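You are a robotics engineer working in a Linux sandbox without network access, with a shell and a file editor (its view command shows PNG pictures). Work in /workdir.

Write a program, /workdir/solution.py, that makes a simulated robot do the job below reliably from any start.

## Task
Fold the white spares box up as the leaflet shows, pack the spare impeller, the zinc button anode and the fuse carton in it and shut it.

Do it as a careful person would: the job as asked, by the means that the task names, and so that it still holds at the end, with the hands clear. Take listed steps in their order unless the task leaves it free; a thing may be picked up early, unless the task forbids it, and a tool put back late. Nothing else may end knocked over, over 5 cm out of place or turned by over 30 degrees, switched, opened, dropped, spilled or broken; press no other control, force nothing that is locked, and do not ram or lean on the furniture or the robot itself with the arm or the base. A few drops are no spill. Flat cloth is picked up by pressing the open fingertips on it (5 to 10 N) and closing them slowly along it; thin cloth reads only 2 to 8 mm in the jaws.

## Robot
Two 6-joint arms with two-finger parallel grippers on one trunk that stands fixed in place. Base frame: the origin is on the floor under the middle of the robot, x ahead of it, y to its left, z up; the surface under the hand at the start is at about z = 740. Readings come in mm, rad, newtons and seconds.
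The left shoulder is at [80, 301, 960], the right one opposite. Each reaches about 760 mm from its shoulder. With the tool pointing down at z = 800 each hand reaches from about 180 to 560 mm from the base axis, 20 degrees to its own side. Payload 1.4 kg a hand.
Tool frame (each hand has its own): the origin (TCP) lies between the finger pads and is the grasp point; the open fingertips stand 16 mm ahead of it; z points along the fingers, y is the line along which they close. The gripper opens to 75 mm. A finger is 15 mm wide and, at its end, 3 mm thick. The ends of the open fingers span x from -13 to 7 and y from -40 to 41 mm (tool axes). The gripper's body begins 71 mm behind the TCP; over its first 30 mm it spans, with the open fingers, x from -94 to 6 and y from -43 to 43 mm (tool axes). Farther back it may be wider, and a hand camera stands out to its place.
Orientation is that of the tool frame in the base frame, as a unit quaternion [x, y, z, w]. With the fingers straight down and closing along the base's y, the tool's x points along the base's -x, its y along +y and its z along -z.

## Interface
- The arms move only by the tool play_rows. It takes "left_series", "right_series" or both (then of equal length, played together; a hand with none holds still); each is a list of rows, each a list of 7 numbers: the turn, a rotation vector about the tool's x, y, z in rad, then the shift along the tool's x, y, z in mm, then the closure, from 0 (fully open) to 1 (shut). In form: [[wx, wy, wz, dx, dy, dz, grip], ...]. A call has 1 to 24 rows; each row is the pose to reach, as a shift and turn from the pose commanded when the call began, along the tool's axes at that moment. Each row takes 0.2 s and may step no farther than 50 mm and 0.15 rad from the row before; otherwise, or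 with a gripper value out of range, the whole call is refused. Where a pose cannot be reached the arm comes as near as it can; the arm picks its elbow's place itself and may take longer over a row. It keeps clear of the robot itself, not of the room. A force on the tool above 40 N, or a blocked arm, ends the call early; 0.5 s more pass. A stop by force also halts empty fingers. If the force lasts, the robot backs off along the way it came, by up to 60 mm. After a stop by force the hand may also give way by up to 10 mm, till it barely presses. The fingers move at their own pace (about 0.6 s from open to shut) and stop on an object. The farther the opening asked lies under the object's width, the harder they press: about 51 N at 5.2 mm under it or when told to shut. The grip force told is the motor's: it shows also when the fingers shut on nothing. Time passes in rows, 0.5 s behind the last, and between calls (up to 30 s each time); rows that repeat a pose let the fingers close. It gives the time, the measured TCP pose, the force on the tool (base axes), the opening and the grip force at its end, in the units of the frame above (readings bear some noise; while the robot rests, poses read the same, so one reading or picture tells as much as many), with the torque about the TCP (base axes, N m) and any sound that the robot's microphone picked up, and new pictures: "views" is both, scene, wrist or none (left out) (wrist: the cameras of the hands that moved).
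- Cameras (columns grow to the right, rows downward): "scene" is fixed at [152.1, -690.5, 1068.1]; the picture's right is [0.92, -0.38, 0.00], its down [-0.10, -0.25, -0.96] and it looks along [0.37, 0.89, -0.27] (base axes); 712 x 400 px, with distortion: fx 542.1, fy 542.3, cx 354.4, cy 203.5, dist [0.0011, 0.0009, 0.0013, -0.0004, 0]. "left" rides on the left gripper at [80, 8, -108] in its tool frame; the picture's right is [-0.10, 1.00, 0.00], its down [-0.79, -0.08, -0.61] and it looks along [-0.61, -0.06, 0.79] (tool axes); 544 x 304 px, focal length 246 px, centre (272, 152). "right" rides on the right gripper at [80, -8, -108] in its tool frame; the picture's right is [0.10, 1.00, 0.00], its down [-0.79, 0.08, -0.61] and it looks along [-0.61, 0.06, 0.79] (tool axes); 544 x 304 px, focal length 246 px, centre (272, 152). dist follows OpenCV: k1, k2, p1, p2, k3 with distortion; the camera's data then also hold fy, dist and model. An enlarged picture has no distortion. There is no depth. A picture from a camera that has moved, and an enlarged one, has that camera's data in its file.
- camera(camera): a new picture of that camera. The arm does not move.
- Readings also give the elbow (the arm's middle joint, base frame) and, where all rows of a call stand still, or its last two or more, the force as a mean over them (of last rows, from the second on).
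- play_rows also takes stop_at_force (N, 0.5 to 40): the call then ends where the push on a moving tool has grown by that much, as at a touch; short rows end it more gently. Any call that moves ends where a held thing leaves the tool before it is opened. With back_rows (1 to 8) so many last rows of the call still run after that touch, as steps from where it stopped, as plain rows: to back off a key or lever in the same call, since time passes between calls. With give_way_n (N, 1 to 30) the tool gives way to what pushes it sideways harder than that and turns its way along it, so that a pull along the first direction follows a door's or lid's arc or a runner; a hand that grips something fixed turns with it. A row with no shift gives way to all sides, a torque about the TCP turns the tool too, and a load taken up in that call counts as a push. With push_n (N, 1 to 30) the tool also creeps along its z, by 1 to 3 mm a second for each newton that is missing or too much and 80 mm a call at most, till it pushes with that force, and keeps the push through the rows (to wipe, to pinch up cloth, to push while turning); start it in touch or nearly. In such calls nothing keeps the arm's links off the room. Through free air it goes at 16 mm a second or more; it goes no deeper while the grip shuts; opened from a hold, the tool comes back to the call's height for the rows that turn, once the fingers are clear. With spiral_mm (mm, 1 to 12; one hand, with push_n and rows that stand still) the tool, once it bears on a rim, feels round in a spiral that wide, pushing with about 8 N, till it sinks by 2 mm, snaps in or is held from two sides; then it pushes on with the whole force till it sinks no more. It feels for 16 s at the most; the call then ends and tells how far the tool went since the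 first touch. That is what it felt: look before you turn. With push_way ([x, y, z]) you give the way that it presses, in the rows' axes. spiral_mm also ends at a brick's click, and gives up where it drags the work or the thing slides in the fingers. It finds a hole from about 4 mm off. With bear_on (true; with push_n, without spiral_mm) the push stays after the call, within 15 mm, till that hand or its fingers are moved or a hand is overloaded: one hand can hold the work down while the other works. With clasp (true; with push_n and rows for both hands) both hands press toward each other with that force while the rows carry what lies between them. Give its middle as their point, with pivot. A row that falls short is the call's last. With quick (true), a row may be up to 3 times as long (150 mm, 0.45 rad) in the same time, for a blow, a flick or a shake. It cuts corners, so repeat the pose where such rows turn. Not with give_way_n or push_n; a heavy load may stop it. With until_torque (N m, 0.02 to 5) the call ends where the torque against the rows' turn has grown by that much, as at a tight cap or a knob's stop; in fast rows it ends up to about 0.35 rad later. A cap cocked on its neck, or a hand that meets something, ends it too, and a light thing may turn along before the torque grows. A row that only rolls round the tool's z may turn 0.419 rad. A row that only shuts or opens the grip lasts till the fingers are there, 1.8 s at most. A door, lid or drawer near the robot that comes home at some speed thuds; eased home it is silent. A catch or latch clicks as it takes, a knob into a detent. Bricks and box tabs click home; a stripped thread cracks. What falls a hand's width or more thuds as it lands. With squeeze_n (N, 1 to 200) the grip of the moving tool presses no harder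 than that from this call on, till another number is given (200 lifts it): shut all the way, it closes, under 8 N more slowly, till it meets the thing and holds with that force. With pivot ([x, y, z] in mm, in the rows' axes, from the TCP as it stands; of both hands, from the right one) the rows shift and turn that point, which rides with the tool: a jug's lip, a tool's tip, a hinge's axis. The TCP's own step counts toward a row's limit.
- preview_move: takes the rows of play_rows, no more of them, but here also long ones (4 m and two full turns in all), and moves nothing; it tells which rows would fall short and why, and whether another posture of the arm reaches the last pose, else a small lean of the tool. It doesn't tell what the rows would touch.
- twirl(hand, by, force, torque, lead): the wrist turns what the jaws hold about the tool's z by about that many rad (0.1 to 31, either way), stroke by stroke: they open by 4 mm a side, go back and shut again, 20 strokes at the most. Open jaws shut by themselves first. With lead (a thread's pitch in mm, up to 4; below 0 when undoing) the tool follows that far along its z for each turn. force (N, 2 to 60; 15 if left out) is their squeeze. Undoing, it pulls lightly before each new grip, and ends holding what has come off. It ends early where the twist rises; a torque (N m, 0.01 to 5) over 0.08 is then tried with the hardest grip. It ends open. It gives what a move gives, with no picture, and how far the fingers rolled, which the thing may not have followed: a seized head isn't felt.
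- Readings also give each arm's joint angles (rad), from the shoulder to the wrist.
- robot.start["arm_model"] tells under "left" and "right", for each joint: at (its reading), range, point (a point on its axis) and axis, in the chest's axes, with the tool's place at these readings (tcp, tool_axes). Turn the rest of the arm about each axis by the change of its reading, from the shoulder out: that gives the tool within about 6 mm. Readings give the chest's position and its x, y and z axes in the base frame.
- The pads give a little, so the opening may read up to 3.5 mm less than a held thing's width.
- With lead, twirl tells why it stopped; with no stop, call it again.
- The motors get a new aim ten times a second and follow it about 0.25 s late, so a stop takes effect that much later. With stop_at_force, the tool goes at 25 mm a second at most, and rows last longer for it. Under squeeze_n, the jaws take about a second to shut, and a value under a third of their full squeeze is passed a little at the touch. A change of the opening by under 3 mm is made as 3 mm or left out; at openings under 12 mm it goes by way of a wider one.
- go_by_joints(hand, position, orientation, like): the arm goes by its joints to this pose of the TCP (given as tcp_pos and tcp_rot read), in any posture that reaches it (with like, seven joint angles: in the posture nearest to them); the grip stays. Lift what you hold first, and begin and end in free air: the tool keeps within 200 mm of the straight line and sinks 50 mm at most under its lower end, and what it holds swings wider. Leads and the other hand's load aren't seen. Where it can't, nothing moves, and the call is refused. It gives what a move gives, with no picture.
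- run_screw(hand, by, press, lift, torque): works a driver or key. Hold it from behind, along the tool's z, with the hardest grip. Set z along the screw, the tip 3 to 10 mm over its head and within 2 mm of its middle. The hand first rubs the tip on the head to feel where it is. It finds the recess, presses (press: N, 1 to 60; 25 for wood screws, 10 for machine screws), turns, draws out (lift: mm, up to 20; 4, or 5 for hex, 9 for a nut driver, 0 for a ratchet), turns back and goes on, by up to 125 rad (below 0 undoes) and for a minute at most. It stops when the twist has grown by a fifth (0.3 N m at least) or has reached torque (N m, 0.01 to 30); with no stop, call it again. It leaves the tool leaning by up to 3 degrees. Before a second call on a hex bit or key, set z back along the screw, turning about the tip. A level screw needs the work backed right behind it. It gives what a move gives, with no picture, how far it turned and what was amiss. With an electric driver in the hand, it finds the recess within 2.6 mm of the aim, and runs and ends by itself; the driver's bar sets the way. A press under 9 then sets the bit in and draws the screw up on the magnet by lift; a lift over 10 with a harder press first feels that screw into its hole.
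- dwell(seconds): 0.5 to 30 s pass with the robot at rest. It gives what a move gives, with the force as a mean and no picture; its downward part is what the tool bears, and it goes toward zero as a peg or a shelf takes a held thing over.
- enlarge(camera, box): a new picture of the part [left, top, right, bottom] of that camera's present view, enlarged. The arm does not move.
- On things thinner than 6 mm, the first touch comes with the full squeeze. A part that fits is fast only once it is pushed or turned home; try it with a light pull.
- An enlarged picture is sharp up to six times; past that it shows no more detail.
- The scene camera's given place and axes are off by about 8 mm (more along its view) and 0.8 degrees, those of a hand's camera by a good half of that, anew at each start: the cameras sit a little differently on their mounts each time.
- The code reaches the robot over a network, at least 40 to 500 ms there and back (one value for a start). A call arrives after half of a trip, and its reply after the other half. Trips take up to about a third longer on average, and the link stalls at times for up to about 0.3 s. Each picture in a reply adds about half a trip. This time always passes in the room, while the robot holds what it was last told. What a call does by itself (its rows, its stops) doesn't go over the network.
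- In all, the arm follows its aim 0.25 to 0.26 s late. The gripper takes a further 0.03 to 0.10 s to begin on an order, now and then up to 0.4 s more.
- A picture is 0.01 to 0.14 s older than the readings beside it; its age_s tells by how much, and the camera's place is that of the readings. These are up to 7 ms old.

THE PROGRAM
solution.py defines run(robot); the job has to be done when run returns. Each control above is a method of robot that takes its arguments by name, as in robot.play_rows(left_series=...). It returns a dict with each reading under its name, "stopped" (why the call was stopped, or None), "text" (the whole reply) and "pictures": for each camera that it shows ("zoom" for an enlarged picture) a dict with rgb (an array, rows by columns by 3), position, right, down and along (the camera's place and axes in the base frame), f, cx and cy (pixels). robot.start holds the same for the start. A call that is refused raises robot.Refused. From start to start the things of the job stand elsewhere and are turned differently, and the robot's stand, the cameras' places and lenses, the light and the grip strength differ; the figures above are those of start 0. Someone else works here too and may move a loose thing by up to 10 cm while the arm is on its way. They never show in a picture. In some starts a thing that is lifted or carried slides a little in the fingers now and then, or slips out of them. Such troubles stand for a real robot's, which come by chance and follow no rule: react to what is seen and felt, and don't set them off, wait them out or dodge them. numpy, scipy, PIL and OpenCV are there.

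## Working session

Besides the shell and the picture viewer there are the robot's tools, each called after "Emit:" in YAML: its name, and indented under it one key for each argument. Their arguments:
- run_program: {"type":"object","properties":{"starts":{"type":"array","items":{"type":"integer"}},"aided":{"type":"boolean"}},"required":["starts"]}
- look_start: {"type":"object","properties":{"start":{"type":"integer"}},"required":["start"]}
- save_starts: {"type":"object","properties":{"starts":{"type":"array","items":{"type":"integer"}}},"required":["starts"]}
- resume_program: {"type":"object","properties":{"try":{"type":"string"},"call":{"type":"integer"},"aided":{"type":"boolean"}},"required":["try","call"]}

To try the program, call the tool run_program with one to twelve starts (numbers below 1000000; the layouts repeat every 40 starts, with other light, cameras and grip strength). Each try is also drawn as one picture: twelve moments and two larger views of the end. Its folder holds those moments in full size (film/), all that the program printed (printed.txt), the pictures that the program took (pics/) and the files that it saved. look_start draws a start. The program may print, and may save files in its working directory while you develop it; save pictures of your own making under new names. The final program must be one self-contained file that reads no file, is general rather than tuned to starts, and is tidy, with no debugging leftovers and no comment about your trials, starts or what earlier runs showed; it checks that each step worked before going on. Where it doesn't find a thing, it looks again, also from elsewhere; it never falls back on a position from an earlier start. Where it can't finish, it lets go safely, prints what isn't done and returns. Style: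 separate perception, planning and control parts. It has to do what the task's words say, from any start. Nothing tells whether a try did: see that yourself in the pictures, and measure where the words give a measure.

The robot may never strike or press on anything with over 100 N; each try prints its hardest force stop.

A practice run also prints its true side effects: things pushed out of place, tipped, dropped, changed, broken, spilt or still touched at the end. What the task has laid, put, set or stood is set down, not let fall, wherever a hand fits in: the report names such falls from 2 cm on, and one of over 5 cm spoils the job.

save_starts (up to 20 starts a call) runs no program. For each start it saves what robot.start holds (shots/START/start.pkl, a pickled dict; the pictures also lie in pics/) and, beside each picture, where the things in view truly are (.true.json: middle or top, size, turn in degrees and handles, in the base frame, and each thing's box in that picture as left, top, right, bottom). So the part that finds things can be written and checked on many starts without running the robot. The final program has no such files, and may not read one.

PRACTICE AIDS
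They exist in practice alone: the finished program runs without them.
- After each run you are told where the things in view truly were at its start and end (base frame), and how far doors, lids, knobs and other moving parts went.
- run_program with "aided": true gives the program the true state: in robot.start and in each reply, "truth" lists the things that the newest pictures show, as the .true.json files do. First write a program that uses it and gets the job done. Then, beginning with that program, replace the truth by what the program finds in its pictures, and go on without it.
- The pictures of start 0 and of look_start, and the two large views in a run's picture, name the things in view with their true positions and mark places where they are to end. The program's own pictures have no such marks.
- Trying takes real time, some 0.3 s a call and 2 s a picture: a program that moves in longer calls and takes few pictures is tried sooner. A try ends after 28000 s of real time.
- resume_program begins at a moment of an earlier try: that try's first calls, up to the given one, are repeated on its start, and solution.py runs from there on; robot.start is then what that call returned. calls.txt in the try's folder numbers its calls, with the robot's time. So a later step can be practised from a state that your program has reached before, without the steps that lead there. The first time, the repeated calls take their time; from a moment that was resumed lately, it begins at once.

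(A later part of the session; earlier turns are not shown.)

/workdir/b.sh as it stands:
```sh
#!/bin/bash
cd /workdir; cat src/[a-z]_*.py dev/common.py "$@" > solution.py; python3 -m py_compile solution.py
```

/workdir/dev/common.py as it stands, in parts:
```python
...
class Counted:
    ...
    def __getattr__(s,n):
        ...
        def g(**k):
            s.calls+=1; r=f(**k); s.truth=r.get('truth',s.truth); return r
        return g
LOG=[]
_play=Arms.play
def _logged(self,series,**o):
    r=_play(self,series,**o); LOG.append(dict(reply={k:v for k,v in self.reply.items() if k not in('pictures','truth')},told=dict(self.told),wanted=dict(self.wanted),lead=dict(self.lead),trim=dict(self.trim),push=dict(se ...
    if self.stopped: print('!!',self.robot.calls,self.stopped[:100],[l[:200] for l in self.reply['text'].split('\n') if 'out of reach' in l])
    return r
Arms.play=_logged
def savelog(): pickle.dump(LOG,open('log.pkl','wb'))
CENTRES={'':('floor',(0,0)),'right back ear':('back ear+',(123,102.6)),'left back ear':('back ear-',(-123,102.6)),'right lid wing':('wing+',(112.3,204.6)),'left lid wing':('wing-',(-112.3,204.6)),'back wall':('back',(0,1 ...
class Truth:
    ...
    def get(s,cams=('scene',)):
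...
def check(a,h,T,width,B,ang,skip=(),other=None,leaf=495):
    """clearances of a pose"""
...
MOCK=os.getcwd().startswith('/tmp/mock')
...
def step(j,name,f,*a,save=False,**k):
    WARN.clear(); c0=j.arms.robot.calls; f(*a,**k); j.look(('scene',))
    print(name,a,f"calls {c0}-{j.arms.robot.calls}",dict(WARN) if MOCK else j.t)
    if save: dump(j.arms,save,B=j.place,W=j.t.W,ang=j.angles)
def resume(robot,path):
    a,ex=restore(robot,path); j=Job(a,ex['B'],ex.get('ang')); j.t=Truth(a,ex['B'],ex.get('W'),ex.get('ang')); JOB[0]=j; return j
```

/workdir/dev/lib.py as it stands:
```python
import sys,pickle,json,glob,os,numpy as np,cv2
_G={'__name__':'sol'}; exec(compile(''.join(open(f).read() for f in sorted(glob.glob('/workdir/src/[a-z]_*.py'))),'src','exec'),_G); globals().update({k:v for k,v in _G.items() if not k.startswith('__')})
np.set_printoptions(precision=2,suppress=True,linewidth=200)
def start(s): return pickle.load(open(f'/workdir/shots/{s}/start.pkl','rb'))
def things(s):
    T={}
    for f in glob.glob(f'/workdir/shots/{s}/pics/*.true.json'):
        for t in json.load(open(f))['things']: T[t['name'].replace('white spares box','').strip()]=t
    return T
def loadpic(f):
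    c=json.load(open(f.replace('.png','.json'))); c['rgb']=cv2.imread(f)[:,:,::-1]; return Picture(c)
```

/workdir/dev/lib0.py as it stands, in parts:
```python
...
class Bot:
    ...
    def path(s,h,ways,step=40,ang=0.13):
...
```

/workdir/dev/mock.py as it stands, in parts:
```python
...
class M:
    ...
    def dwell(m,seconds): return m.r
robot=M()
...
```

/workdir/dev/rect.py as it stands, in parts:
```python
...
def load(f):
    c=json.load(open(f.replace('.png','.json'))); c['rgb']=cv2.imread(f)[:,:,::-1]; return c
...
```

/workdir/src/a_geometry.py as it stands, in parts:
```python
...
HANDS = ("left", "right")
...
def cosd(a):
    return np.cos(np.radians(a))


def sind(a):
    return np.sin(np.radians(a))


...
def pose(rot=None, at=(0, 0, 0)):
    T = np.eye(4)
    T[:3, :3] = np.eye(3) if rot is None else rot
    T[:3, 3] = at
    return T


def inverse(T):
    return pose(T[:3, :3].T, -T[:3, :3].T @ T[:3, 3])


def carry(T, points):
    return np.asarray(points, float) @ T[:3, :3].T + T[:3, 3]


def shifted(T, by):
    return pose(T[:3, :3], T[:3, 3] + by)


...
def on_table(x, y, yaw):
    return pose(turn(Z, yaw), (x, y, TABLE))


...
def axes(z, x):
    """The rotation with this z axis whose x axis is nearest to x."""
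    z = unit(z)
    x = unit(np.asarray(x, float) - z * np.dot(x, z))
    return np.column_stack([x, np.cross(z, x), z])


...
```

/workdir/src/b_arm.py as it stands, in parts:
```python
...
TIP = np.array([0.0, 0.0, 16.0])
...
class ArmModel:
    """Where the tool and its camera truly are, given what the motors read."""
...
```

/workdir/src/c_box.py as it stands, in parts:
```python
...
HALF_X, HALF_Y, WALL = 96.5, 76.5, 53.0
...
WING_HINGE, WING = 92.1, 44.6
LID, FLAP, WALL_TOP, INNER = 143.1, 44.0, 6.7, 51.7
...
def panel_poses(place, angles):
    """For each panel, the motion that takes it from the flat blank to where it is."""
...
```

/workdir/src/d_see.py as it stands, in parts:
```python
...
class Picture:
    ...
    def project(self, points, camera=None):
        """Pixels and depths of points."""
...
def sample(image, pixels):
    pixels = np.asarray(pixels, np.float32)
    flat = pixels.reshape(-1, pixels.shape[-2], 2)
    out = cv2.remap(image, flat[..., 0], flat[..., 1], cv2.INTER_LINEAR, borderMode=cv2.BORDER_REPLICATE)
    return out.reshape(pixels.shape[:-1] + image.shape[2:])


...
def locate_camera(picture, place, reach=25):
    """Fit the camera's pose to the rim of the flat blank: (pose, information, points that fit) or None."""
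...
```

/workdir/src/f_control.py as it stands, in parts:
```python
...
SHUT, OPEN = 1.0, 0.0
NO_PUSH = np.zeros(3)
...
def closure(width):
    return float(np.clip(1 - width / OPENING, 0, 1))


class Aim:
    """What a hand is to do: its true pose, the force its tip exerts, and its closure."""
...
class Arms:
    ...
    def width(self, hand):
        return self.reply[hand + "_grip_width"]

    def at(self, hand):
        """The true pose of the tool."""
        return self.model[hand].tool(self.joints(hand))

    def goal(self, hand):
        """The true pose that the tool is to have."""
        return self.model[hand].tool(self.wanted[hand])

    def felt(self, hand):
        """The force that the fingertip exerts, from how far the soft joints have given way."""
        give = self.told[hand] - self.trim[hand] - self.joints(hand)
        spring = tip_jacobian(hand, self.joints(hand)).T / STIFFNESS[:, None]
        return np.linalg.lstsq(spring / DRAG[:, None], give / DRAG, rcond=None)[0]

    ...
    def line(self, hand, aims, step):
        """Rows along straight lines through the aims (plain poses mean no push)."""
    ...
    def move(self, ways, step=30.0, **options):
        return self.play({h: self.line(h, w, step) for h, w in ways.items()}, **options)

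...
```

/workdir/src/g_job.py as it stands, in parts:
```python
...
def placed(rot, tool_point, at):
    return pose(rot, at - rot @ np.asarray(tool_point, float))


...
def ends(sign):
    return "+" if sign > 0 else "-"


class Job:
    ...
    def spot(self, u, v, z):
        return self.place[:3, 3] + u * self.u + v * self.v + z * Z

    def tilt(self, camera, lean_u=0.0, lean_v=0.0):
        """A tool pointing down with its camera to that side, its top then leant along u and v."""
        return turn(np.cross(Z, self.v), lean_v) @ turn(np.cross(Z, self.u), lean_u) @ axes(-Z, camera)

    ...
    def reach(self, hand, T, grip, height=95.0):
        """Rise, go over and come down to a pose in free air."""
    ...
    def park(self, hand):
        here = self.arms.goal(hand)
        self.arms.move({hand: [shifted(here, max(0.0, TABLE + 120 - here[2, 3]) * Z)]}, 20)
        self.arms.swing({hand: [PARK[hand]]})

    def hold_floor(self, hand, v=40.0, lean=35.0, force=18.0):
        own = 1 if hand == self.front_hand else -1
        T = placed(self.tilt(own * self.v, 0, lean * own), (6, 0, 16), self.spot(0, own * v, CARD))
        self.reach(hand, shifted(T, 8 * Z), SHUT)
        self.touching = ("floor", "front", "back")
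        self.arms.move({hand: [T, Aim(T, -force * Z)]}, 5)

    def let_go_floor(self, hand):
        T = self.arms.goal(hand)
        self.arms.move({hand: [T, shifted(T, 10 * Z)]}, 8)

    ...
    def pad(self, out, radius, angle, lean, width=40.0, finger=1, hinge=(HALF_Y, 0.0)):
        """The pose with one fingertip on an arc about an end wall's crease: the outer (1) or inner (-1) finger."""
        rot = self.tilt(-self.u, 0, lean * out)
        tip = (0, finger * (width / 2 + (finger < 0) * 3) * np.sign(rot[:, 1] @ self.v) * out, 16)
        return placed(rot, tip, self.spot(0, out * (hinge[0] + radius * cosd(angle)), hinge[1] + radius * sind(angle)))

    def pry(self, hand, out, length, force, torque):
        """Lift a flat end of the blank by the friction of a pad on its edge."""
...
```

View /tmp/m.png

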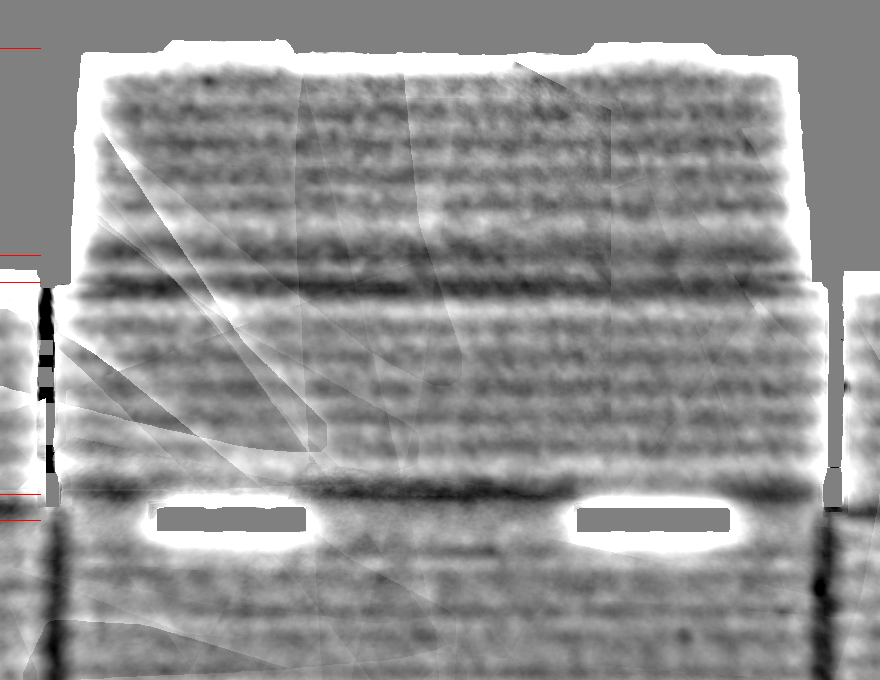

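```bash
cd /workdir && cat > /tmp/r.py <<'E'
import sys; sys.path.insert(0,'/workdir/dev')
from lib import *
d=pickle.load(open('/workdir/runs/007_start35/cal.pkl','rb')); B=d['extra']['B']
k=0.125; out=[]
for n in('006_left','011_left','021_left','028_left','030_left','042_right'):
  f=f'/workdir/runs/007_start35/pics/{n}.png'
  p=loadpic(f); r=locate_camera(p,B,40); p.pose=r[0]; row=[]
  for y0 in(-82,-198):
    xs,ys=np.meshgrid(np.arange(25,105,k),np.arange(y0,y0+20,k))
    P=carry(B,np.stack([xs,ys,0*xs+3],-1))
    u,z=p.project(P); im=sample(p.rgb,u).copy()
    for y in range(y0,y0+20):
        cv2.line(im,(0,int((y-y0)/k)),(20 if y%5==0 else 8,int((y-y0)/k)),(255,0,0),1)
    row.append(im)
  print(n,carry(inverse(B),p.pose[:3,3]))
  out.append(np.hstack(row))
cv2.imwrite('/tmp/m.png',np.vstack(out)[:,:,::-1])
E
python3 /tmp/r.py
```

```text
006_left [ 32.17 -65.87 184.37]
011_left [ 62.17 -89.74 177.86]
021_left [-44.77 -83.32 180.83]
028_left [  35.16 -106.98  172.97]
030_left [ 70.63   8.12 189.01]
042_right [ 67.28  -6.34 197.03]
```

View /tmp/m.png

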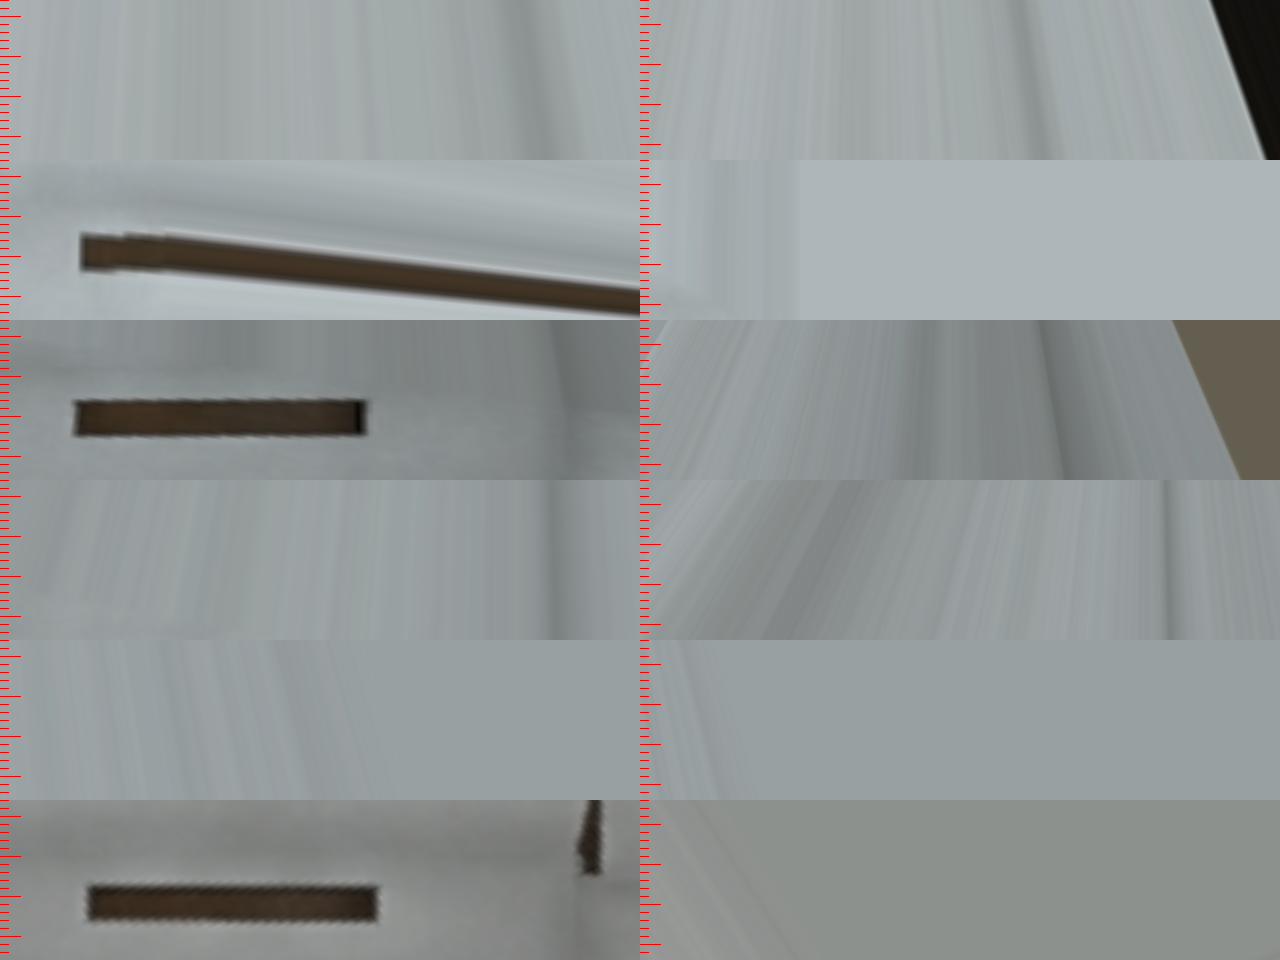

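```bash
cd /workdir && cat > dev/e11.py <<'E'
def run(robot):
    j=resume(robot,'/workdir/runs/030_start35/over.pkl'); F,L=j.front_hand,j.lid_hand; a=j.arms
    a.move({L:[Aim(a.goal(L),-20*Z)]})
    j.touching=('inner','front','top')
    def over():
        S=lambda vi,z,vo=78,push=NO_PUSH:Aim(placed(j.tilt(-j.u),TIP,j.spot(0,(vi+vo)/2,z)),push,closure(vo-vi))
        a.move({F:[S(38,22),S(38,13)]},5,squeeze_n=200)
        a.move({F:[S(50,13)]*3},5)
        T=S(64,12).T
        a.move({F:[Aim(T,grip=SHUT)]*6}); j.note('squeeze',F)
        T=shifted(a.at(F),0*Z)
        for s,f in((20,0),(10,0),(10,12),(20,20),(8,10)):
            a.move({F:[Aim(T,-f*Z)]*4},squeeze_n=s); j.note((s,f,a.reply['left_gripper_force']),F)
        a.move({F:[Aim(a.at(F),grip=closure(30))]*4}); j.note('open',F)
    step(j,'over',over,save='over')
E
./b.sh dev/e11.py
```

```text
(no output)
```

Emit:
resume_program:
  try: "030_start35"
  call: 205
  aided: true

```text
start 35: the program ran to its end; ended at 563 s after 19 calls; force stops 0; side effects: spares box is still touched; picture: runs/032_start35/film.png
truly, at the start (base frame, mm): white spares box middle [354.0, 55.0, 741.0], turned -178.0 degrees; spare impeller middle [314.0, 360.0, 751.0], turned 137.0 degrees; white spares box inside top [354.0, 53.0, 743.0], turned -178.0 degrees; zinc button anode middle [408.0, 293.0, 750.0], turned 128.0 degrees; fuse carton middle [422.0, -425.0, 750.0], turned 141.0 degrees; white spares box right back ear middle [234.0, -52.0, 741.0], turned to 0.0 degrees (shut 90.0, open 0.0); white spares box right lid wing middle [248.0, -153.0, 741.0], turned to 0.0 degrees (shut 90.0, open 0.0); white spares box back wall middle [357.0, -48.0, 741.0], turned to -0.0 degrees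 (shut 90.0, open 0.0); white spares box lid middle [361.0, -146.0, 741.0], turned to 0.0 degrees (shut 90.0, open 0.0); white spares box right side middle [231.0, 51.0, 741.0], turned to -0.0 degrees (shut 90.0, open 0.0); white spares box inner wall middle [348.0, 217.0, 741.0], turned to -0.0 degrees (shut 90.0, open 0.0); white spares box wall top middle [349.0, 188.0, 741.0], turned to -0.0 degrees (shut 90.0, open 0.0); white spares box front wall middle [350.0, 158.0, 741.0], turned to -0.0 degrees (shut 90.0, open 0.0); white spares box right front ear middle [227.0, 153.0, 741.0], turned to -0.0 degrees (shut 90.0, open 0.0); white spares box lid flap middle [364.0, -240.0, 741.0], turned to 0.0 degrees (shut 90.0, open 0.0); white spares box left back ear middle [480.0, -43.0, 741.0], turned to 0.0 degrees (shut 90.0, open 0.0)
truly, at the end (base frame, mm): white spares box middle [357.0, 56.0, 741.0], turned 180.0 degrees; spare impeller middle [314.0, 360.0, 751.0], turned 137.0 degrees; white spares box inside top [357.0, 55.0, 743.0], turned 180.0 degrees; zinc button anode middle [443.0, 371.0, 750.0], turned 125.0 degrees; fuse carton middle [422.0, -425.0, 750.0], turned 141.0 degrees; white spares box front wall middle [357.0, 133.0, 768.0], turned to 89.8 degrees (shut 90.0, open 0.0); white spares box inner wall middle [357.0, 126.0, 771.0], turned to 109.0 degrees (shut 90.0, open 0.0); white spares box wall top middle [357.0, 130.0, 796.0], turned to 69.5 degrees (shut 90.0, open 0.0); white spares box back wall middle [356.0, -47.0, 741.0], turned to 0.1 degrees (shut 90.0, open 0.0); white spares box right back ear middle [289.0, -18.0, 768.0], turned to 86.8 degrees (shut 90.0, open 0.0); white spares box left back ear middle [424.0, -19.0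, 769.0], turned to 86.7 degrees (shut 90.0, open 0.0); white spares box right side middle [260.0, 57.0, 768.0], turned to 89.0 degrees (shut 90.0, open 0.0); white spares box left side middle [454.0, 56.0, 768.0], turned to 88.9 degrees (shut 90.0, open 0.0); white spares box lid middle [356.0, -145.0, 742.0], turned to -0.1 degrees (shut 90.0, open 0.0); white spares box right lid wing middle [244.0, -148.0, 742.0], turned to 0.0 degrees (shut 90.0, open 0.0); white spares box left lid wing middle [468.0, -149.0, 742.0], turned to 0.0 degrees (shut 90.0, open 0.0)
truly, parts that move: white spares box right back ear turns from 90 (shut) to 0 (open) degrees: 0 at the start, 0 to 86.8 on the way, 86.8 at the end; white spares box right lid wing turns from 90 (shut) to 0 (open) degrees: 0 at the start, 0 to 0 on the way, 0 at the end; white spares box back wall turns from 90 (shut) to 0 (open) degrees: -0 at the start, -0 to 0.1 on the way, 0.1 at the end; white spares box lid turns from 90 (shut) to 0 (open) degrees: 0 at the start, -0.1 to 0 on the way, -0.1 at the end; white spares box right side turns from 90 (shut) to 0 (open) degrees: -0 at the start, -0 to 89.9 on the way, 89 at the end; white spares box inner wall turns from 90 (shut) to 0 (open) degrees: -0 at the start, -0 to 109.9 on the way, 109 at the end; white spares box wall top turns from 90 (shut) to 0 (open) degrees: -0 at the start, -0 to 96.2 on the way, 69.5 at the end; white spares box front wall turns from 90 (shut) to 0 (open) degrees: -0 at the start, -0 to 90.1 on the way, 89.8 at the end
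  squeeze l [ 0.8 73.2 17.1] e[1.  2.1 5.1] F[ 0.3 -0.1 -2.8] w8.6 [357 42 179.0 t0] inner=110 top=70
  (20, 0, 35.2) l [ 0.8 74.  18. ] e[0.2 0.7 0.9] F[-0.2  0.   0.4] w8.6 [357 42 179.0 t0] inner=110 top=70
  (10, 0, 35.5) l [ 0.8 74.  18. ] e[0.2 0.7 0.9] F[-0.2  0.   0.4] w8.6 [357 42 179.0 t0] inner=110 top=70
  (10, 12, 35.7) l [ 1.4 74.1 16.4] e[ 0.7  0.8 -0.6] F[ -0.2   0.  -10.8] w8.6 [357 42 179.0 t0] inner=110 top=70
  (20, 20, 35.3) l [ 1.  74.7 15.6] e[ 0.4  1.4 -1.5] F[ -0.3   0.  -18.2] w8.6 [357 42 179.0 t0] inner=110 top=70
  (8, 10, 35.3) l [ 0.7 73.7 17. ] e[ 0.1  0.4 -0.1] F[-0.2  0.1 -8.7] w8.6 [357 42 179.0 t0] inner=110 top=70
  open l [-1.5 74.8 13.4] e[-2.   1.1 -3.6] F[0.2 0.  2.6] w29.7 [357 42 179.0 t0] inner=109 top=70
over () calls 207-224 [357 42 179.0 t0] backE+=87 backE-=87 front=90 frontE+=90? frontE-=90? inner=109 side+=89 side-=89 top=70
DUMP over 224
```

```bash
cd /workdir && cat > dev/e11.py <<'E'
def run(robot):
    j=resume(robot,'/workdir/runs/032_start35/over.pkl'); F,L=j.front_hand,j.lid_hand; a=j.arms
    j.touching=('inner','front','top')
    def over():
        a.move({F:[shifted(a.goal(F),60*Z)]},10); j.note('up',F)
        j.let_go_floor(L); j.park(L); j.note('free',F)
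        T=placed(j.tilt(j.v),TIP,j.spot(0,71,58))
        j.reach(F,shifted(T,10*Z),SHUT); j.note('above',F)
        for f in(3,8,14,20,26,32):
            a.move({F:[Aim(T,-f*Z)]*3},5); j.note(f,F)
            if f in(14,32): print(a.reply['text'])
        a.move({F:[T,shifted(T,40*Z)]}); j.note('off',F)
    step(j,'over',over,save='over')
E
./b.sh dev/e11.py; python3 dev/mock.py 35
```

```text
over () calls 225-240 {'floor': (4, 'r', 227)}
DUMP over 240
```

Emit:
resume_program:
  try: "032_start35"
  call: 224
  aided: true

```text
start 35: the program ran to its end; ended at 599 s after 27 calls; force stops 0; side effects: none; picture: runs/033_start35/film.png
truly, at the start (base frame, mm): white spares box middle [354.0, 55.0, 741.0], turned -178.0 degrees; spare impeller middle [314.0, 360.0, 751.0], turned 137.0 degrees; white spares box inside top [354.0, 53.0, 743.0], turned -178.0 degrees; zinc button anode middle [408.0, 293.0, 750.0], turned 128.0 degrees; fuse carton middle [422.0, -425.0, 750.0], turned 141.0 degrees; white spares box right back ear middle [234.0, -52.0, 741.0], turned to 0.0 degrees (shut 90.0, open 0.0); white spares box right lid wing middle [248.0, -153.0, 741.0], turned to 0.0 degrees (shut 90.0, open 0.0); white spares box back wall middle [357.0, -48.0, 741.0], turned to -0.0 degrees (shut 90.0, open 0.0); white spares box lid middle [361.0, -146.0, 741.0], turned to 0.0 degrees (shut 90.0, open 0.0); white spares box right side middle [231.0, 51.0, 741.0], turned to -0.0 degrees (shut 90.0, open 0.0); white spares box inner wall middle [348.0, 217.0, 741.0], turned to -0.0 degrees (shut 90.0, open 0.0); white spares box wall top middle [349.0, 188.0, 741.0], turned to -0.0 degrees (shut 90.0, open 0.0); white spares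 box front wall middle [350.0, 158.0, 741.0], turned to -0.0 degrees (shut 90.0, open 0.0); white spares box right front ear middle [227.0, 153.0, 741.0], turned to -0.0 degrees (shut 90.0, open 0.0); white spares box lid flap middle [364.0, -240.0, 741.0], turned to 0.0 degrees (shut 90.0, open 0.0); white spares box left back ear middle [480.0, -43.0, 741.0], turned to 0.0 degrees (shut 90.0, open 0.0)
truly, at the end (base frame, mm): white spares box middle [357.0, 56.0, 742.0], turned 180.0 degrees; spare impeller middle [314.0, 360.0, 751.0], turned 137.0 degrees; white spares box inside top [357.0, 55.0, 743.0], turned 180.0 degrees; fuse carton middle [422.0, -425.0, 750.0], turned 141.0 degrees; white spares box wall top middle [357.0, 130.0, 796.0], turned to 70.1 degrees (shut 90.0, open 0.0); white spares box inner wall middle [357.0, 126.0, 771.0], turned to 107.6 degrees (shut 90.0, open 0.0); white spares box front wall middle [357.0, 133.0, 768.0], turned to 89.7 degrees (shut 90.0, open 0.0); white spares box right side middle [260.0, 57.0, 768.0], turned to 88.9 degrees (shut 90.0, open 0.0); white spares box left side middle [454.0, 56.0, 768.0], turned to 88.8 degrees (shut 90.0, open 0.0); white spares box right back ear middle [289.0, -18.0, 769.0], turned to 86.8 degrees (shut 90.0, open 0.0); white spares box left back ear middle [424.0, -19.0, 769.0], turned to 86.7 degrees (shut 90.0, open 0.0); white spares box back wall middle [356.0, -47.0, 742.0], turned to -0.0 degrees (shut 90.0, open 0.0); white spares box lid middle [356.0, -145.0, 741.0], turned to 0.0 degrees (shut 90.0, open 0.0); white spares box right lid wing middle [244.0, -148.0, 742.0], turned to 0.0 degrees (shut 90.0, open 0.0); white spares box left lid wing middle [468.0,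 -149.0, 742.0], turned to 0.0 degrees (shut 90.0, open 0.0); white spares box lid flap middle [355.0, -238.0, 742.0], turned to 0.0 degrees (shut 90.0, open 0.0)
truly, parts that move: white spares box right back ear turns from 90 (shut) to 0 (open) degrees: 0 at the start, 0 to 86.8 on the way, 86.8 at the end; white spares box right lid wing turns from 90 (shut) to 0 (open) degrees: 0 at the start, 0 to 0 on the way, 0 at the end; white spares box back wall turns from 90 (shut) to 0 (open) degrees: -0 at the start, -0 to 0.1 on the way, -0 at the end; white spares box lid turns from 90 (shut) to 0 (open) degrees: 0 at the start, -0.1 to 0 on the way, 0 at the end; white spares box right side turns from 90 (shut) to 0 (open) degrees: -0 at the start, -0 to 89.9 on the way, 88.9 at the end; white spares box inner wall turns from 90 (shut) to 0 (open) degrees: -0 at the start, -0 to 109.9 on the way, 107.6 at the end; white spares box wall top turns from 90 (shut) to 0 (open) degrees: -0 at the start, -0 to 96.2 on the way, 70.1 at the end; white spares box front wall turns from 90 (shut) to 0 (open) degrees: -0 at the start, -0 to 90.1 on the way, 89.7 at the end
2 179.0 t0] 
  3 l [-3.1 72.8 57.7] e[-3.   1.7 -0.3] F[ 0.4  0.1 -4.6] w0.0 [357 42 179.0 t0] 
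  8 l [-3.7 72.8 56.9] e[-3.5  1.7 -1.1] F[ 0.4  0.2 -9.1] w0.0 [357 42 179.0 t0] 
  14 l [-3.4 73.  56.1] e[-3.2  1.8 -1.9] F[  0.2   0.1 -14.5] w0.0 [357 42 179.0 t0] 
clock: 588.9
left_tcp_pos: [355.4, 119.4, 814.1]
left_tcp_rot: [0.734, 0.68, 0.003, 0.008]
left_wrist_force: [0.3, 1.1, 15.5]
left_mean force: [0.26, -0.08, 15.59]
left_moment: [0.03, 0.04, 0.02]
left_grip_width: 0.0
left_gripper_force: 17.1
left_joint angles: [0.656, 0.52, 0.0, 1.854, 0.752, 1.574, -0.991]
left_elbow: [179.9, 208.0, 1189.1]
right_tcp_pos: [215.2, -497.5, 1046.7]
right_tcp_rot: [0.435, 0.896, -0.053, 0.065]
right_wrist_force: [-0.6, -0.6, 0.0]
right_mean force: [0.34, -0.37, -0.38]
right_moment: [-0.02, -0.01, 0.0]
right_grip_width: 0.0
right_gripper_force: 0.0
right_joint angles: [-0.881, -0.028, 0.0, 1.573, 1.436, 1.611, 0.019]
right_elbow: [68.0, -309.9, 1224.1]
left joints allow a turn about the tool's z of: [1.047, -3.142]
chest position: [-0.2, -0.2, 959.9]
chest axes: [[1.0, 0.0, 0.0002], [0.0, 1.0, 0.0001], [-0.0002, -0.0001, 1.0]]
  20 l [-4.  72.3 55.3] e[-3.9  1.2 -2.6] F[  0.3   0.3 -20.9] w0.0 [357 42 179.0 t0] 
  26 l [-6.4 72.8 54. ] e[-6.2  1.7 -4. ] F[  0.1   0.4 -26.2] w0.0 [357 42 179.0 t0] 
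  32 l [-7.8 74.3 50.2] e[-7.6  3.2 -7.8] F[ -0.4   0.3 -30.4] w0.0 [357 42 179.0 t0] inner=108
clock: 595.1
left_tcp_pos: [351.2, 121.1, 807.9]
left_tcp_rot: [0.734, 0.679, -0.002, -0.004]
left_wrist_force: [0.9, -0.4, 29.2]
left_mean force: [0.52, -0.31, 29.95]
left_moment: [-0.02, 0.03, 0.01]
left_grip_width: 0.0
left_gripper_force: 16.9
left_joint angles: [0.658, 0.539, 0.0, 1.854, 0.757, 1.569, -0.99]
left_elbow: [182.9, 205.0, 1187.1]
right_tcp_pos: [215.1, -497.5, 1046.8]
right_tcp_rot: [0.435, 0.896, -0.053, 0.065]
right_wrist_force: [0.1, -0.3, -0.2]
right_mean force: [0.64, -0.37, 0.02]
right_moment: [0.0, -0.01, 0.02]
right_grip_width: 0.0
right_gripper_force: 0.2
right_joint angles: [-0.881, -0.03, 0.0, 1.571, 1.436, 1.611, 0.019]
right_elbow: [68.0, -309.9, 1224.1]
left joints allow a turn about the tool's z of: [1.047, -3.142]
chest position: [-0.3, -0.2, 959.9]
chest axes: [[1.0, 0.0, 0.0003], [0.0, 1.0, 0.0001], [-0.0003, -0.0001, 1.0]]
  off l [ 0.5 71.9 98.4] e[0.7 0.8 0.4] F[-0.5 -0.2  1.7] w0.0 [357 42 179.0 t0] 
over () calls 225-251 [357 42 179.0 t0] backE+=87 backE-=87 front=90 frontE+=90? frontE-=90? inner=108 side+=89 side-=89 top=70
DUMP over 251
```

```bash
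cd /workdir && python3 - <<'E'
s=open('dev/common.py').read()
s=s.replace("""s.calls+=1; r=f(**k); s.truth=r.get('truth',s.truth); return r""","""s.calls+=1; r=f(**k); s.truth=r.get('truth',s.truth)
            for l in r.get('text','').split('\\n'):
                if l and not re.match(r'(clock|left_|right_|chest|left joints|right joints)',l) and n not in('camera','enlarge'): print('  TEXT',s.calls,l[:160])
            return r""")
s=s.replace("""    for l in self.reply['text'].split('\\n'):
        if re.search('sound|heard|click|thud',l): print('  SOUND',l[:150])
""","")
s+='''
def fine(j,m,h,names):
    if MOCK: return
    t=j.t; t.get((h,)); a=j.arms; M=np.column_stack([j.u,j.v,Z]); p=carry(a.at(h),TIP)
    print(' ',m,f"{(p-j.place[:3,3])@M} F{a.felt(h)@M} w{a.width(h):.1f} g{a.reply.get(h+'_gripper_force',0):.0f} [{t.B[0,3]:.0f} {t.B[1,3]:.0f} t{t.T.get('',{}).get('tilt')}]",' '.join(f"{t.ang.get(k,0):.1f}{'' if k in t.fresh else '?'}" for k in names))
'''
open('dev/common.py','w').write(s)
E
cat > dev/e11.py <<'E'
def run(robot):
    j=resume(robot,'/workdir/runs/033_start35/over.pkl'); F,L=j.front_hand,j.lid_hand; a=j.arms
    j.touching=('inner','front','top'); N=('front','top','inner')
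    def over():
        j.park(F); j.hold_floor(L,30,41,25)
        S=lambda vi,z,vo=78,push=NO_PUSH:Aim(placed(j.tilt(-j.u),TIP,j.spot(0,(vi+vo)/2,z)),push,closure(vo-vi))
        j.reach(F,S(60,12,92).T,closure(32))
        for f in(2,5,8,11,14,17):
            a.move({F:[S(68,12,100,f*j.v)]*3},5); fine(j,f,F,N)
        a.move({F:[S(68,6,100,15*j.v)]*3},5); fine(j,'down',F,N)
        a.move({F:[S(68,6,100),S(58,8,90)]},5); fine(j,'off',F,N)
    step(j,'over',over,save='over')
E
./b.sh dev/e11.py; python3 dev/mock.py 35
```

```text
over () calls 252-269 {'inner': (2, 'l', 269), 'top': (5, 'l', 268)}
DUMP over 269
```

Emit:
resume_program:
  try: "033_start35"
  call: 251
  aided: true

```text
start 35: the program ran to its end; ended at 640 s after 27 calls; force stops 0; side effects: spares box is still touched; picture: runs/034_start35/film.png
truly, at the start (base frame, mm): white spares box middle [354.0, 55.0, 741.0], turned -178.0 degrees; spare impeller middle [314.0, 360.0, 751.0], turned 137.0 degrees; white spares box inside top [354.0, 53.0, 743.0], turned -178.0 degrees; zinc button anode middle [408.0, 293.0, 750.0], turned 128.0 degrees; fuse carton middle [422.0, -425.0, 750.0], turned 141.0 degrees; white spares box right back ear middle [234.0, -52.0, 741.0], turned to 0.0 degrees (shut 90.0, open 0.0); white spares box right lid wing middle [248.0, -153.0, 741.0], turned to 0.0 degrees (shut 90.0, open 0.0); white spares box back wall middle [357.0, -48.0, 741.0], turned to -0.0 degrees (shut 90.0, open 0.0); white spares box lid middle [361.0, -146.0, 741.0], turned to 0.0 degrees (shut 90.0, open 0.0); white spares box right side middle [231.0, 51.0, 741.0], turned to -0.0 degrees (shut 90.0, open 0.0); white spares box inner wall middle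 [348.0, 217.0, 741.0], turned to -0.0 degrees (shut 90.0, open 0.0); white spares box wall top middle [349.0, 188.0, 741.0], turned to -0.0 degrees (shut 90.0, open 0.0); white spares box front wall middle [350.0, 158.0, 741.0], turned to -0.0 degrees (shut 90.0, open 0.0); white spares box right front ear middle [227.0, 153.0, 741.0], turned to -0.0 degrees (shut 90.0, open 0.0); white spares box lid flap middle [364.0, -240.0, 741.0], turned to 0.0 degrees (shut 90.0, open 0.0); white spares box left back ear middle [480.0, -43.0, 741.0], turned to 0.0 degrees (shut 90.0, open 0.0)
truly, at the end (base frame, mm): white spares box middle [358.0, 64.0, 741.0], turned -180.0 degrees; spare impeller middle [314.0, 360.0, 751.0], turned 137.0 degrees; white spares box inside top [358.0, 62.0, 743.0], turned -180.0 degrees; zinc button anode middle [443.0, 371.0, 750.0], turned 125.0 degrees; fuse carton middle [422.0, -425.0, 750.0], turned 141.0 degrees; white spares box inner wall middle [358.0, 134.0, 770.0], turned to 99.1 degrees (shut 90.0, open 0.0); white spares box front wall middle [358.0, 141.0, 768.0], turned to 89.6 degrees (shut 90.0, open 0.0); white spares box wall top middle [358.0, 137.0, 795.0], turned to 80.0 degrees (shut 90.0, open 0.0); white spares box back wall middle [358.0, -39.0, 741.0], turned to 0.1 degrees (shut 90.0, open 0.0); white spares box left front ear middle [425.0, 137.0, 769.0], turned to 89.6 degrees (shut 90.0, open 0.0); white spares box right front ear middle [290.0, 137.0, 769.0], turned to 89.6 degrees (shut 90.0, open 0.0); white spares box right back ear middle [290.0, -11.0, 769.0], turned to 86.7 degrees (shut 90.0, open 0.0); white spares box left back ear middle [426.0, -11.0, 769.0], turned to 86.7 degrees (shut 90.0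, open 0.0); white spares box right side middle [261.0, 64.0, 768.0], turned to 88.8 degrees (shut 90.0, open 0.0); white spares box left side middle [455.0, 64.0, 768.0], turned to 88.7 degrees (shut 90.0, open 0.0); white spares box lid middle [358.0, -137.0, 742.0], turned to -0.1 degrees (shut 90.0, open 0.0)
truly, parts that move: white spares box right back ear turns from 90 (shut) to 0 (open) degrees: 0 at the start, 0 to 86.8 on the way, 86.7 at the end; white spares box right lid wing turns from 90 (shut) to 0 (open) degrees: 0 at the start, 0 to 0 on the way, 0 at the end; white spares box back wall turns from 90 (shut) to 0 (open) degrees: -0 at the start, -0 to 0.1 on the way, 0.1 at the end; white spares box lid turns from 90 (shut) to 0 (open) degrees: 0 at the start, -0.1 to 0 on the way, -0.1 at the end; white spares box right side turns from 90 (shut) to 0 (open) degrees: -0 at the start, -0 to 89 on the way, 88.8 at the end; white spares box inner wall turns from 90 (shut) to 0 (open) degrees: -0 at the start, -0 to 109.5 on the way, 99.1 at the end; white spares box wall top turns from 90 (shut) to 0 (open) degrees: -0 at the start, -0 to 80 on the way, 80 at the end; white spares box front wall turns from 90 (shut) to 0 (open) degrees: -0 at the start, -0 to 89.9 on the way, 89.6 at the end
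  2 [-1.6 86.9 10.5] F[0.3 1.7 1.4] w32.1 g1 [358 43 t0] 89.8 69.7 107.7
  5 [-2.6 88.  10. ] F[0.3 4.6 2. ] w32.4 g3 [358 43 t0] 89.8 69.7 107.7
  8 [-2.5 89.4 10. ] F[0.2 7.4 1.8] w32.7 g4 [358 43 t0] 89.8 69.7 107.8
  11 [-2.5 90.6 10.1] F[ 0.2 10.2  1.7] w32.9 g5 [358 43 t0] 89.8 69.7 108.1
  14 [-3.1 94.  10. ] F[ 0.1 12.6  1.4] w33.2 g5 [358 44 t0] 89.9 70.7 109.4
  17 [ -4.2 100.2  10. ] F[-0.1 14.5  1.4] w33.2 g6 [358 49 t0] 89.9 72.2 107.9
  down [-3.8 99.4  9.3] F[-0.3 12.6 -4.3] w33.2 g6 [358 50 t0] 89.8 75.4 104.9
  off [ 0.8 76.2  6.8] F[-0.4 -0.3  0.4] w32.1 g0 [358 50 t0] 89.6 80.0 99.1
over () calls 252-278 [358 50 179.3 t0] backE+=87 backE-=87 front=90 frontE+=90? frontE-=90? inner=99 side+=89 side-=89 top=80
DUMP over 278
```

```bash
cd /workdir && cat > dev/e11.py <<'E'
def run(robot):
    j=resume(robot,'/workdir/runs/034_start35/over.pkl'); F,L=j.front_hand,j.lid_hand; a=j.arms
    j.touching=('inner','front','top'); N=('front','top','inner')
    def over():
        a.move({F:[shifted(a.goal(F),60*Z)]},10)
        j.let_go_floor(L); j.park(L)
        T=placed(j.tilt(j.v),TIP,j.spot(0,70,57))
        j.reach(F,shifted(T,10*Z),SHUT)
        for f in(3,8,14,20,26,32):
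            a.move({F:[Aim(T,-f*Z)]*3},5); fine(j,f,F,N)
        a.move({F:[T,shifted(T,40*Z)]}); fine(j,'off',F,N)
        robot.dwell(seconds=20); fine(j,'later',F,N)
    step(j,'over',over,save='over')
E
./b.sh dev/e11.py; python3 dev/mock.py 35
```

```text
over () calls 279-294 {'floor': (2, 'r', 281)}
DUMP over 294
```

Emit:
resume_program:
  try: "034_start35"
  call: 278
  aided: true

```text
start 35: the program ran to its end; ended at 697 s after 26 calls; force stops 0; side effects: none; picture: runs/035_start35/film.png
truly, at the start (base frame, mm): white spares box middle [354.0, 55.0, 741.0], turned -178.0 degrees; spare impeller middle [314.0, 360.0, 751.0], turned 137.0 degrees; white spares box inside top [354.0, 53.0, 743.0], turned -178.0 degrees; zinc button anode middle [408.0, 293.0, 750.0], turned 128.0 degrees; fuse carton middle [422.0, -425.0, 750.0], turned 141.0 degrees; white spares box right back ear middle [234.0, -52.0, 741.0], turned to 0.0 degrees (shut 90.0, open 0.0); white spares box right lid wing middle [248.0, -153.0, 741.0], turned to 0.0 degrees (shut 90.0, open 0.0); white spares box back wall middle [357.0, -48.0, 741.0], turned to -0.0 degrees (shut 90.0, open 0.0); white spares box lid middle [361.0, -146.0, 741.0], turned to 0.0 degrees (shut 90.0, open 0.0); white spares box right side middle [231.0, 51.0, 741.0], turned to -0.0 degrees (shut 90.0, open 0.0); white spares box inner wall middle [348.0, 217.0, 741.0], turned to -0.0 degrees (shut 90.0, open 0.0); white spares box wall top middle [349.0, 188.0, 741.0], turned to -0.0 degrees (shut 90.0, open 0.0); white spares box front wall middle [350.0, 158.0, 741.0], turned to -0.0 degrees (shut 90.0, open 0.0); white spares box right front ear middle [227.0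, 153.0, 741.0], turned to -0.0 degrees (shut 90.0, open 0.0); white spares box lid flap middle [364.0, -240.0, 741.0], turned to 0.0 degrees (shut 90.0, open 0.0); white spares box left back ear middle [480.0, -43.0, 741.0], turned to 0.0 degrees (shut 90.0, open 0.0)
truly, at the end (base frame, mm): white spares box middle [357.0, 64.0, 742.0], turned -180.0 degrees; spare impeller middle [314.0, 360.0, 751.0], turned 137.0 degrees; white spares box inside top [357.0, 62.0, 743.0], turned -180.0 degrees; fuse carton middle [422.0, -425.0, 750.0], turned 141.0 degrees; white spares box wall top middle [357.0, 137.0, 795.0], turned to 90.2 degrees (shut 90.0, open 0.0); white spares box inner wall middle [357.0, 133.0, 768.0], turned to 89.0 degrees (shut 90.0, open 0.0); white spares box front wall middle [357.0, 140.0, 768.0], turned to 89.5 degrees (shut 90.0, open 0.0); white spares box left side middle [454.0, 64.0, 768.0], turned to 89.2 degrees (shut 90.0, open 0.0); white spares box right side middle [260.0, 63.0, 768.0], turned to 89.2 degrees (shut 90.0, open 0.0); white spares box left back ear middle [425.0, -11.0, 768.0], turned to 86.7 degrees (shut 90.0, open 0.0); white spares box right back ear middle [290.0, -11.0, 768.0], turned to 86.7 degrees (shut 90.0, open 0.0); white spares box back wall middle [358.0, -40.0, 742.0], turned to -0.1 degrees (shut 90.0, open 0.0); white spares box lid middle [358.0, -138.0, 741.0], turned to 0.1 degrees (shut 90.0, open 0.0); white spares box left lid wing middle [470.0, -141.0, 742.0], turned to 0.0 degrees (shut 90.0, open 0.0); white spares box right lid wing middle [245.0, -141.0, 742.0], turned to 0.0 degrees (shut 90.0, open 0.0); white spares box lid flap middle [358.0, -231.0, 742.0], turned to 0.0 degrees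 (shut 90.0, open 0.0)
truly, parts that move: white spares box right back ear turns from 90 (shut) to 0 (open) degrees: 0 at the start, 0 to 86.8 on the way, 86.7 at the end; white spares box right lid wing turns from 90 (shut) to 0 (open) degrees: 0 at the start, 0 to 0 on the way, 0 at the end; white spares box back wall turns from 90 (shut) to 0 (open) degrees: -0 at the start, -0.2 to 0.1 on the way, -0.1 at the end; white spares box lid turns from 90 (shut) to 0 (open) degrees: 0 at the start, -0.1 to 0.1 on the way, 0.1 at the end; white spares box right side turns from 90 (shut) to 0 (open) degrees: -0 at the start, -0 to 89.2 on the way, 89.2 at the end; white spares box inner wall turns from 90 (shut) to 0 (open) degrees: -0 at the start, -0 to 109.5 on the way, 89 at the end; white spares box wall top turns from 90 (shut) to 0 (open) degrees: -0 at the start, -0 to 90.2 on the way, 90.2 at the end; white spares box front wall turns from 90 (shut) to 0 (open) degrees: -0 at the start, -0 to 89.9 on the way, 89.5 at the end
  TEXT 288 heard: click, click
  3 [-3.6 70.3 56.4] F[ 0.4  0.1 -4.7] w0.0 g30 [358 49 t0] 89.5 80.4 98.7
  8 [-4.1 69.8 55.8] F[ 0.4  0.2 -9.4] w0.0 g29 [358 49 t0] 89.6 80.4 98.7
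  14 [-4.6 69.9 55.4] F[  0.3   0.2 -15.1] w0.0 g30 [358 49 t0] 89.5 82.0 97.1
  20 [-5. 69. 54.] F[  0.2   0.3 -21. ] w0.0 g30 [358 49 t0] 89.6 86.7 92.5
  26 [-6.2 69.4 52.4] F[ -0.    0.3 -26.2] w0.0 g30 [358 49 t0] 89.6 89.9 89.4
  32 [-8.7 71.6 48.3] F[ -0.6   0.2 -30.2] w0.0 g30 [358 49 t0] 89.6 90.1 89.1
  off [ 0.5 69.6 98.6] F[-0.1 -0.2  0.1] w0.0 g30 [358 49 t0] 89.5 90.2 89.0
  later [ 0.5 69.6 98.6] F[-0.1 -0.2  0.1] w0.0 g30 [358 49 t0] 89.5 90.2 89.0
over () calls 279-303 [358 49 179.4 t0] backE+=87 backE-=87 front=90 frontE+=90? frontE-=90? inner=89 side+=89 side-=89 top=90
DUMP over 303
```

```bash
cd /workdir
cat > /tmp/s1.py <<'E'
import sys; sys.path.insert(0,'/workdir/dev')
from lib import *
import lib
exec(open('/workdir/dev/common.py').read())
class A: pass
a=A(); st_=start(35); a.model={h:ArmModel(h,st_) for h in HANDS}
TRAY={'side+':89,'side-':89,'front':90,'top':90,'inner':90,**{f'{e} ear{s}':88 for e in('front','back') for s in '+-'}}
def wingpose(B,sign,ang,d,s,lam,face):
    P=panel_poses(B,ang)['wing'+ends(sign)]
    z=-(cosd(lam)*P[:3,1]+sind(lam)*sign*P[:3,0])
    x=face*(sind(lam)*P[:3,1]-cosd(lam)*sign*P[:3,0])  # face=+1: camera toward hinge, tail away
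    return placed(axes(z,x),(0,0,6),carry(P,(sign*(WING_HINGE+d),129.6+s,1.5)))
if __name__=='__main__':
  for y0 in(0,50):
   B=on_table(345,y0,180); j=Job(a,B,TRAY); h=j.lid_hand
   H=placed(j.tilt(j.v,0,20),(6,0,16),j.spot(0,30,3))
   for sign in(j.far,-j.far):
    res=[]; w='wing'+ends(sign)
    for face in(1,-1):
     for lam in(0,15,30,45,60,75):
      d,s=(35,112) if lam<50 else (35,100)
      tab=[]
      for th in(0,37,74,111,148):
        row=[]
        for al in(15,30,45,60,75,88):
            ang={**TRAY,'back':al,w:th}
            c=check(a,h,wingpose(B,sign,ang,d,s,lam,face),3,B,ang,(w,),H,345+161); c['hands']+=15; c['room']-=3
            k=min(c,key=c.get); row.append((c[k],k,al))
        tab.append(max(row))
      res.append((min(tab)[0],face,lam,[(round(v),k[:5],al) for v,k,al in tab]))
    print(y0,'far' if sign==j.far else 'near')
    for r in sorted(res,reverse=True)[:5]: print('  ',round(r[0]),*r[1:])
E
python3 /tmp/s1.py
```

```text
0 far
   -2 1 0 [(11, 'leaf', 75), (19, 'leaf', 75), (30, 'lid', 75), (9, 'flap', 45), (-2, 'room', 75)]
   -31 1 15 [(-31, 'room', 60), (-8, 'leaf', 45), (28, 'lid', 30), (24, 'lid', 60), (-1, 'flap', 75)]
   -35 -1 0 [(-35, 'leaf', 15), (-8, 'table', 15), (-1, 'flap', 30), (-1, 'flap', 30), (-1, 'flap', 45)]
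   -46 -1 15 [(-46, 'leaf', 30), (0, 'leaf', 30), (2, 'flap', 15), (1, 'flap', 15), (0, 'flap', 15)]
   -54 1 30 [(-54, 'room', 60), (-44, 'room', 45), (26, 'lid', 30), (23, 'lid', 45), (-1, 'flap', 45)]
0 near
   2 1 45 [(17, 'beam', 88), (25, 'lid', 60), (25, 'lid', 30), (22, 'lid', 45), (2, 'flap', 30)]
   0 -1 15 [(3, 'flap', 88), (3, 'flap', 30), (2, 'flap', 15), (1, 'flap', 15), (0, 'flap', 15)]
   -1 -1 45 [(26, 'lid', 75), (26, 'lid', 60), (24, 'flap', 30), (14, 'flap', 30), (-1, 'flap', 15)]
   -1 1 30 [(27, 'lid', 88), (26, 'lid', 60), (26, 'lid', 75), (23, 'lid', 45), (-1, 'flap', 15)]
   -1 -1 30 [(15, 'flap', 75), (14, 'flap', 60), (4, 'flap', 45), (2, 'flap', 15), (-1, 'flap', 15)]
50 far
   0 1 0 [(11, 'leaf', 75), (16, 'leaf', 60), (30, 'lid', 30), (9, 'flap', 45), (0, 'flap', 75)]
   -25 1 15 [(-25, 'room', 60), (-8, 'leaf', 45), (28, 'lid', 30), (24, 'lid', 60), (-1, 'flap', 75)]
   -49 -1 0 [(-49, 'room', 88), (-8, 'table', 15), (-1, 'flap', 30), (-1, 'flap', 30), (-1, 'flap', 45)]
   -57 -1 15 [(-57, 'room', 88), (-16, 'room', 30), (2, 'flap', 15), (1, 'flap', 15), (0, 'flap', 15)]
   -61 1 30 [(-61, 'room', 60), (-39, 'room', 45), (26, 'lid', 30), (23, 'lid', 45), (-1, 'flap', 15)]
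50 near
   2 1 45 [(17, 'beam', 88), (25, 'lid', 60), (25, 'lid', 30), (22, 'lid', 45), (2, 'flap', 30)]
   0 -1 15 [(3, 'flap', 88), (3, 'flap', 30), (2, 'flap', 15), (1, 'flap', 15), (0, 'flap', 15)]
   0 1 0 [(5, 'room', 88), (29, 'flap', 88), (30, 'lid', 75), (9, 'flap', 45), (0, 'flap', 15)]
   -1 -1 45 [(26, 'lid', 75), (21, 'room', 45), (24, 'flap', 30), (14, 'flap', 15), (-1, 'flap', 15)]
   -1 1 30 [(27, 'lid', 75), (26, 'lid', 60), (26, 'lid', 30), (23, 'lid', 45), (-1, 'flap', 15)]
```

```bash
cd /workdir && cat >> src/g_job.py <<'E'

    def raise_lid(self):
        arms, hand = self.arms, self.lid_hand
        self.touching = ("lid", "flap")
        self.pry(hand, -1, WALL + LID + FLAP, 5, 330)
        arms.move({hand: [Aim(self.pad(-1, r, k, lean), 1.3 * self.v)
                          for r, k, lean in ((230, 45, 18), (226, 55, 20), (222, 65, 20), (222, 75, 20), (222, 85, 20), (222, 96, 20))]}, 12)
        self.note("up", hand)
        arms.move({hand: [self.pad(-1, 225, k, 20) for k in (85, 75, 65, 55, 45, 38)] + [self.pad(-1, 275, 40, 20)]}, 20)
E
cat > dev/e11.py <<'E'
def run(robot):
    j=resume(robot,'/workdir/runs/035_start35/over.pkl'); F,L=j.front_hand,j.lid_hand; a=j.arms
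    step(j,'hold',j.hold_floor,F,25,20,20)
    step(j,'lid',j.raise_lid,save='lid')
E
./b.sh dev/e11.py; python3 dev/mock.py 35
```

```text
hold ('left', 25, 20, 20) calls 304-307 {}
lid () calls 307-314 {'hands': (-12, 'r', 313)}
DUMP lid 314
```

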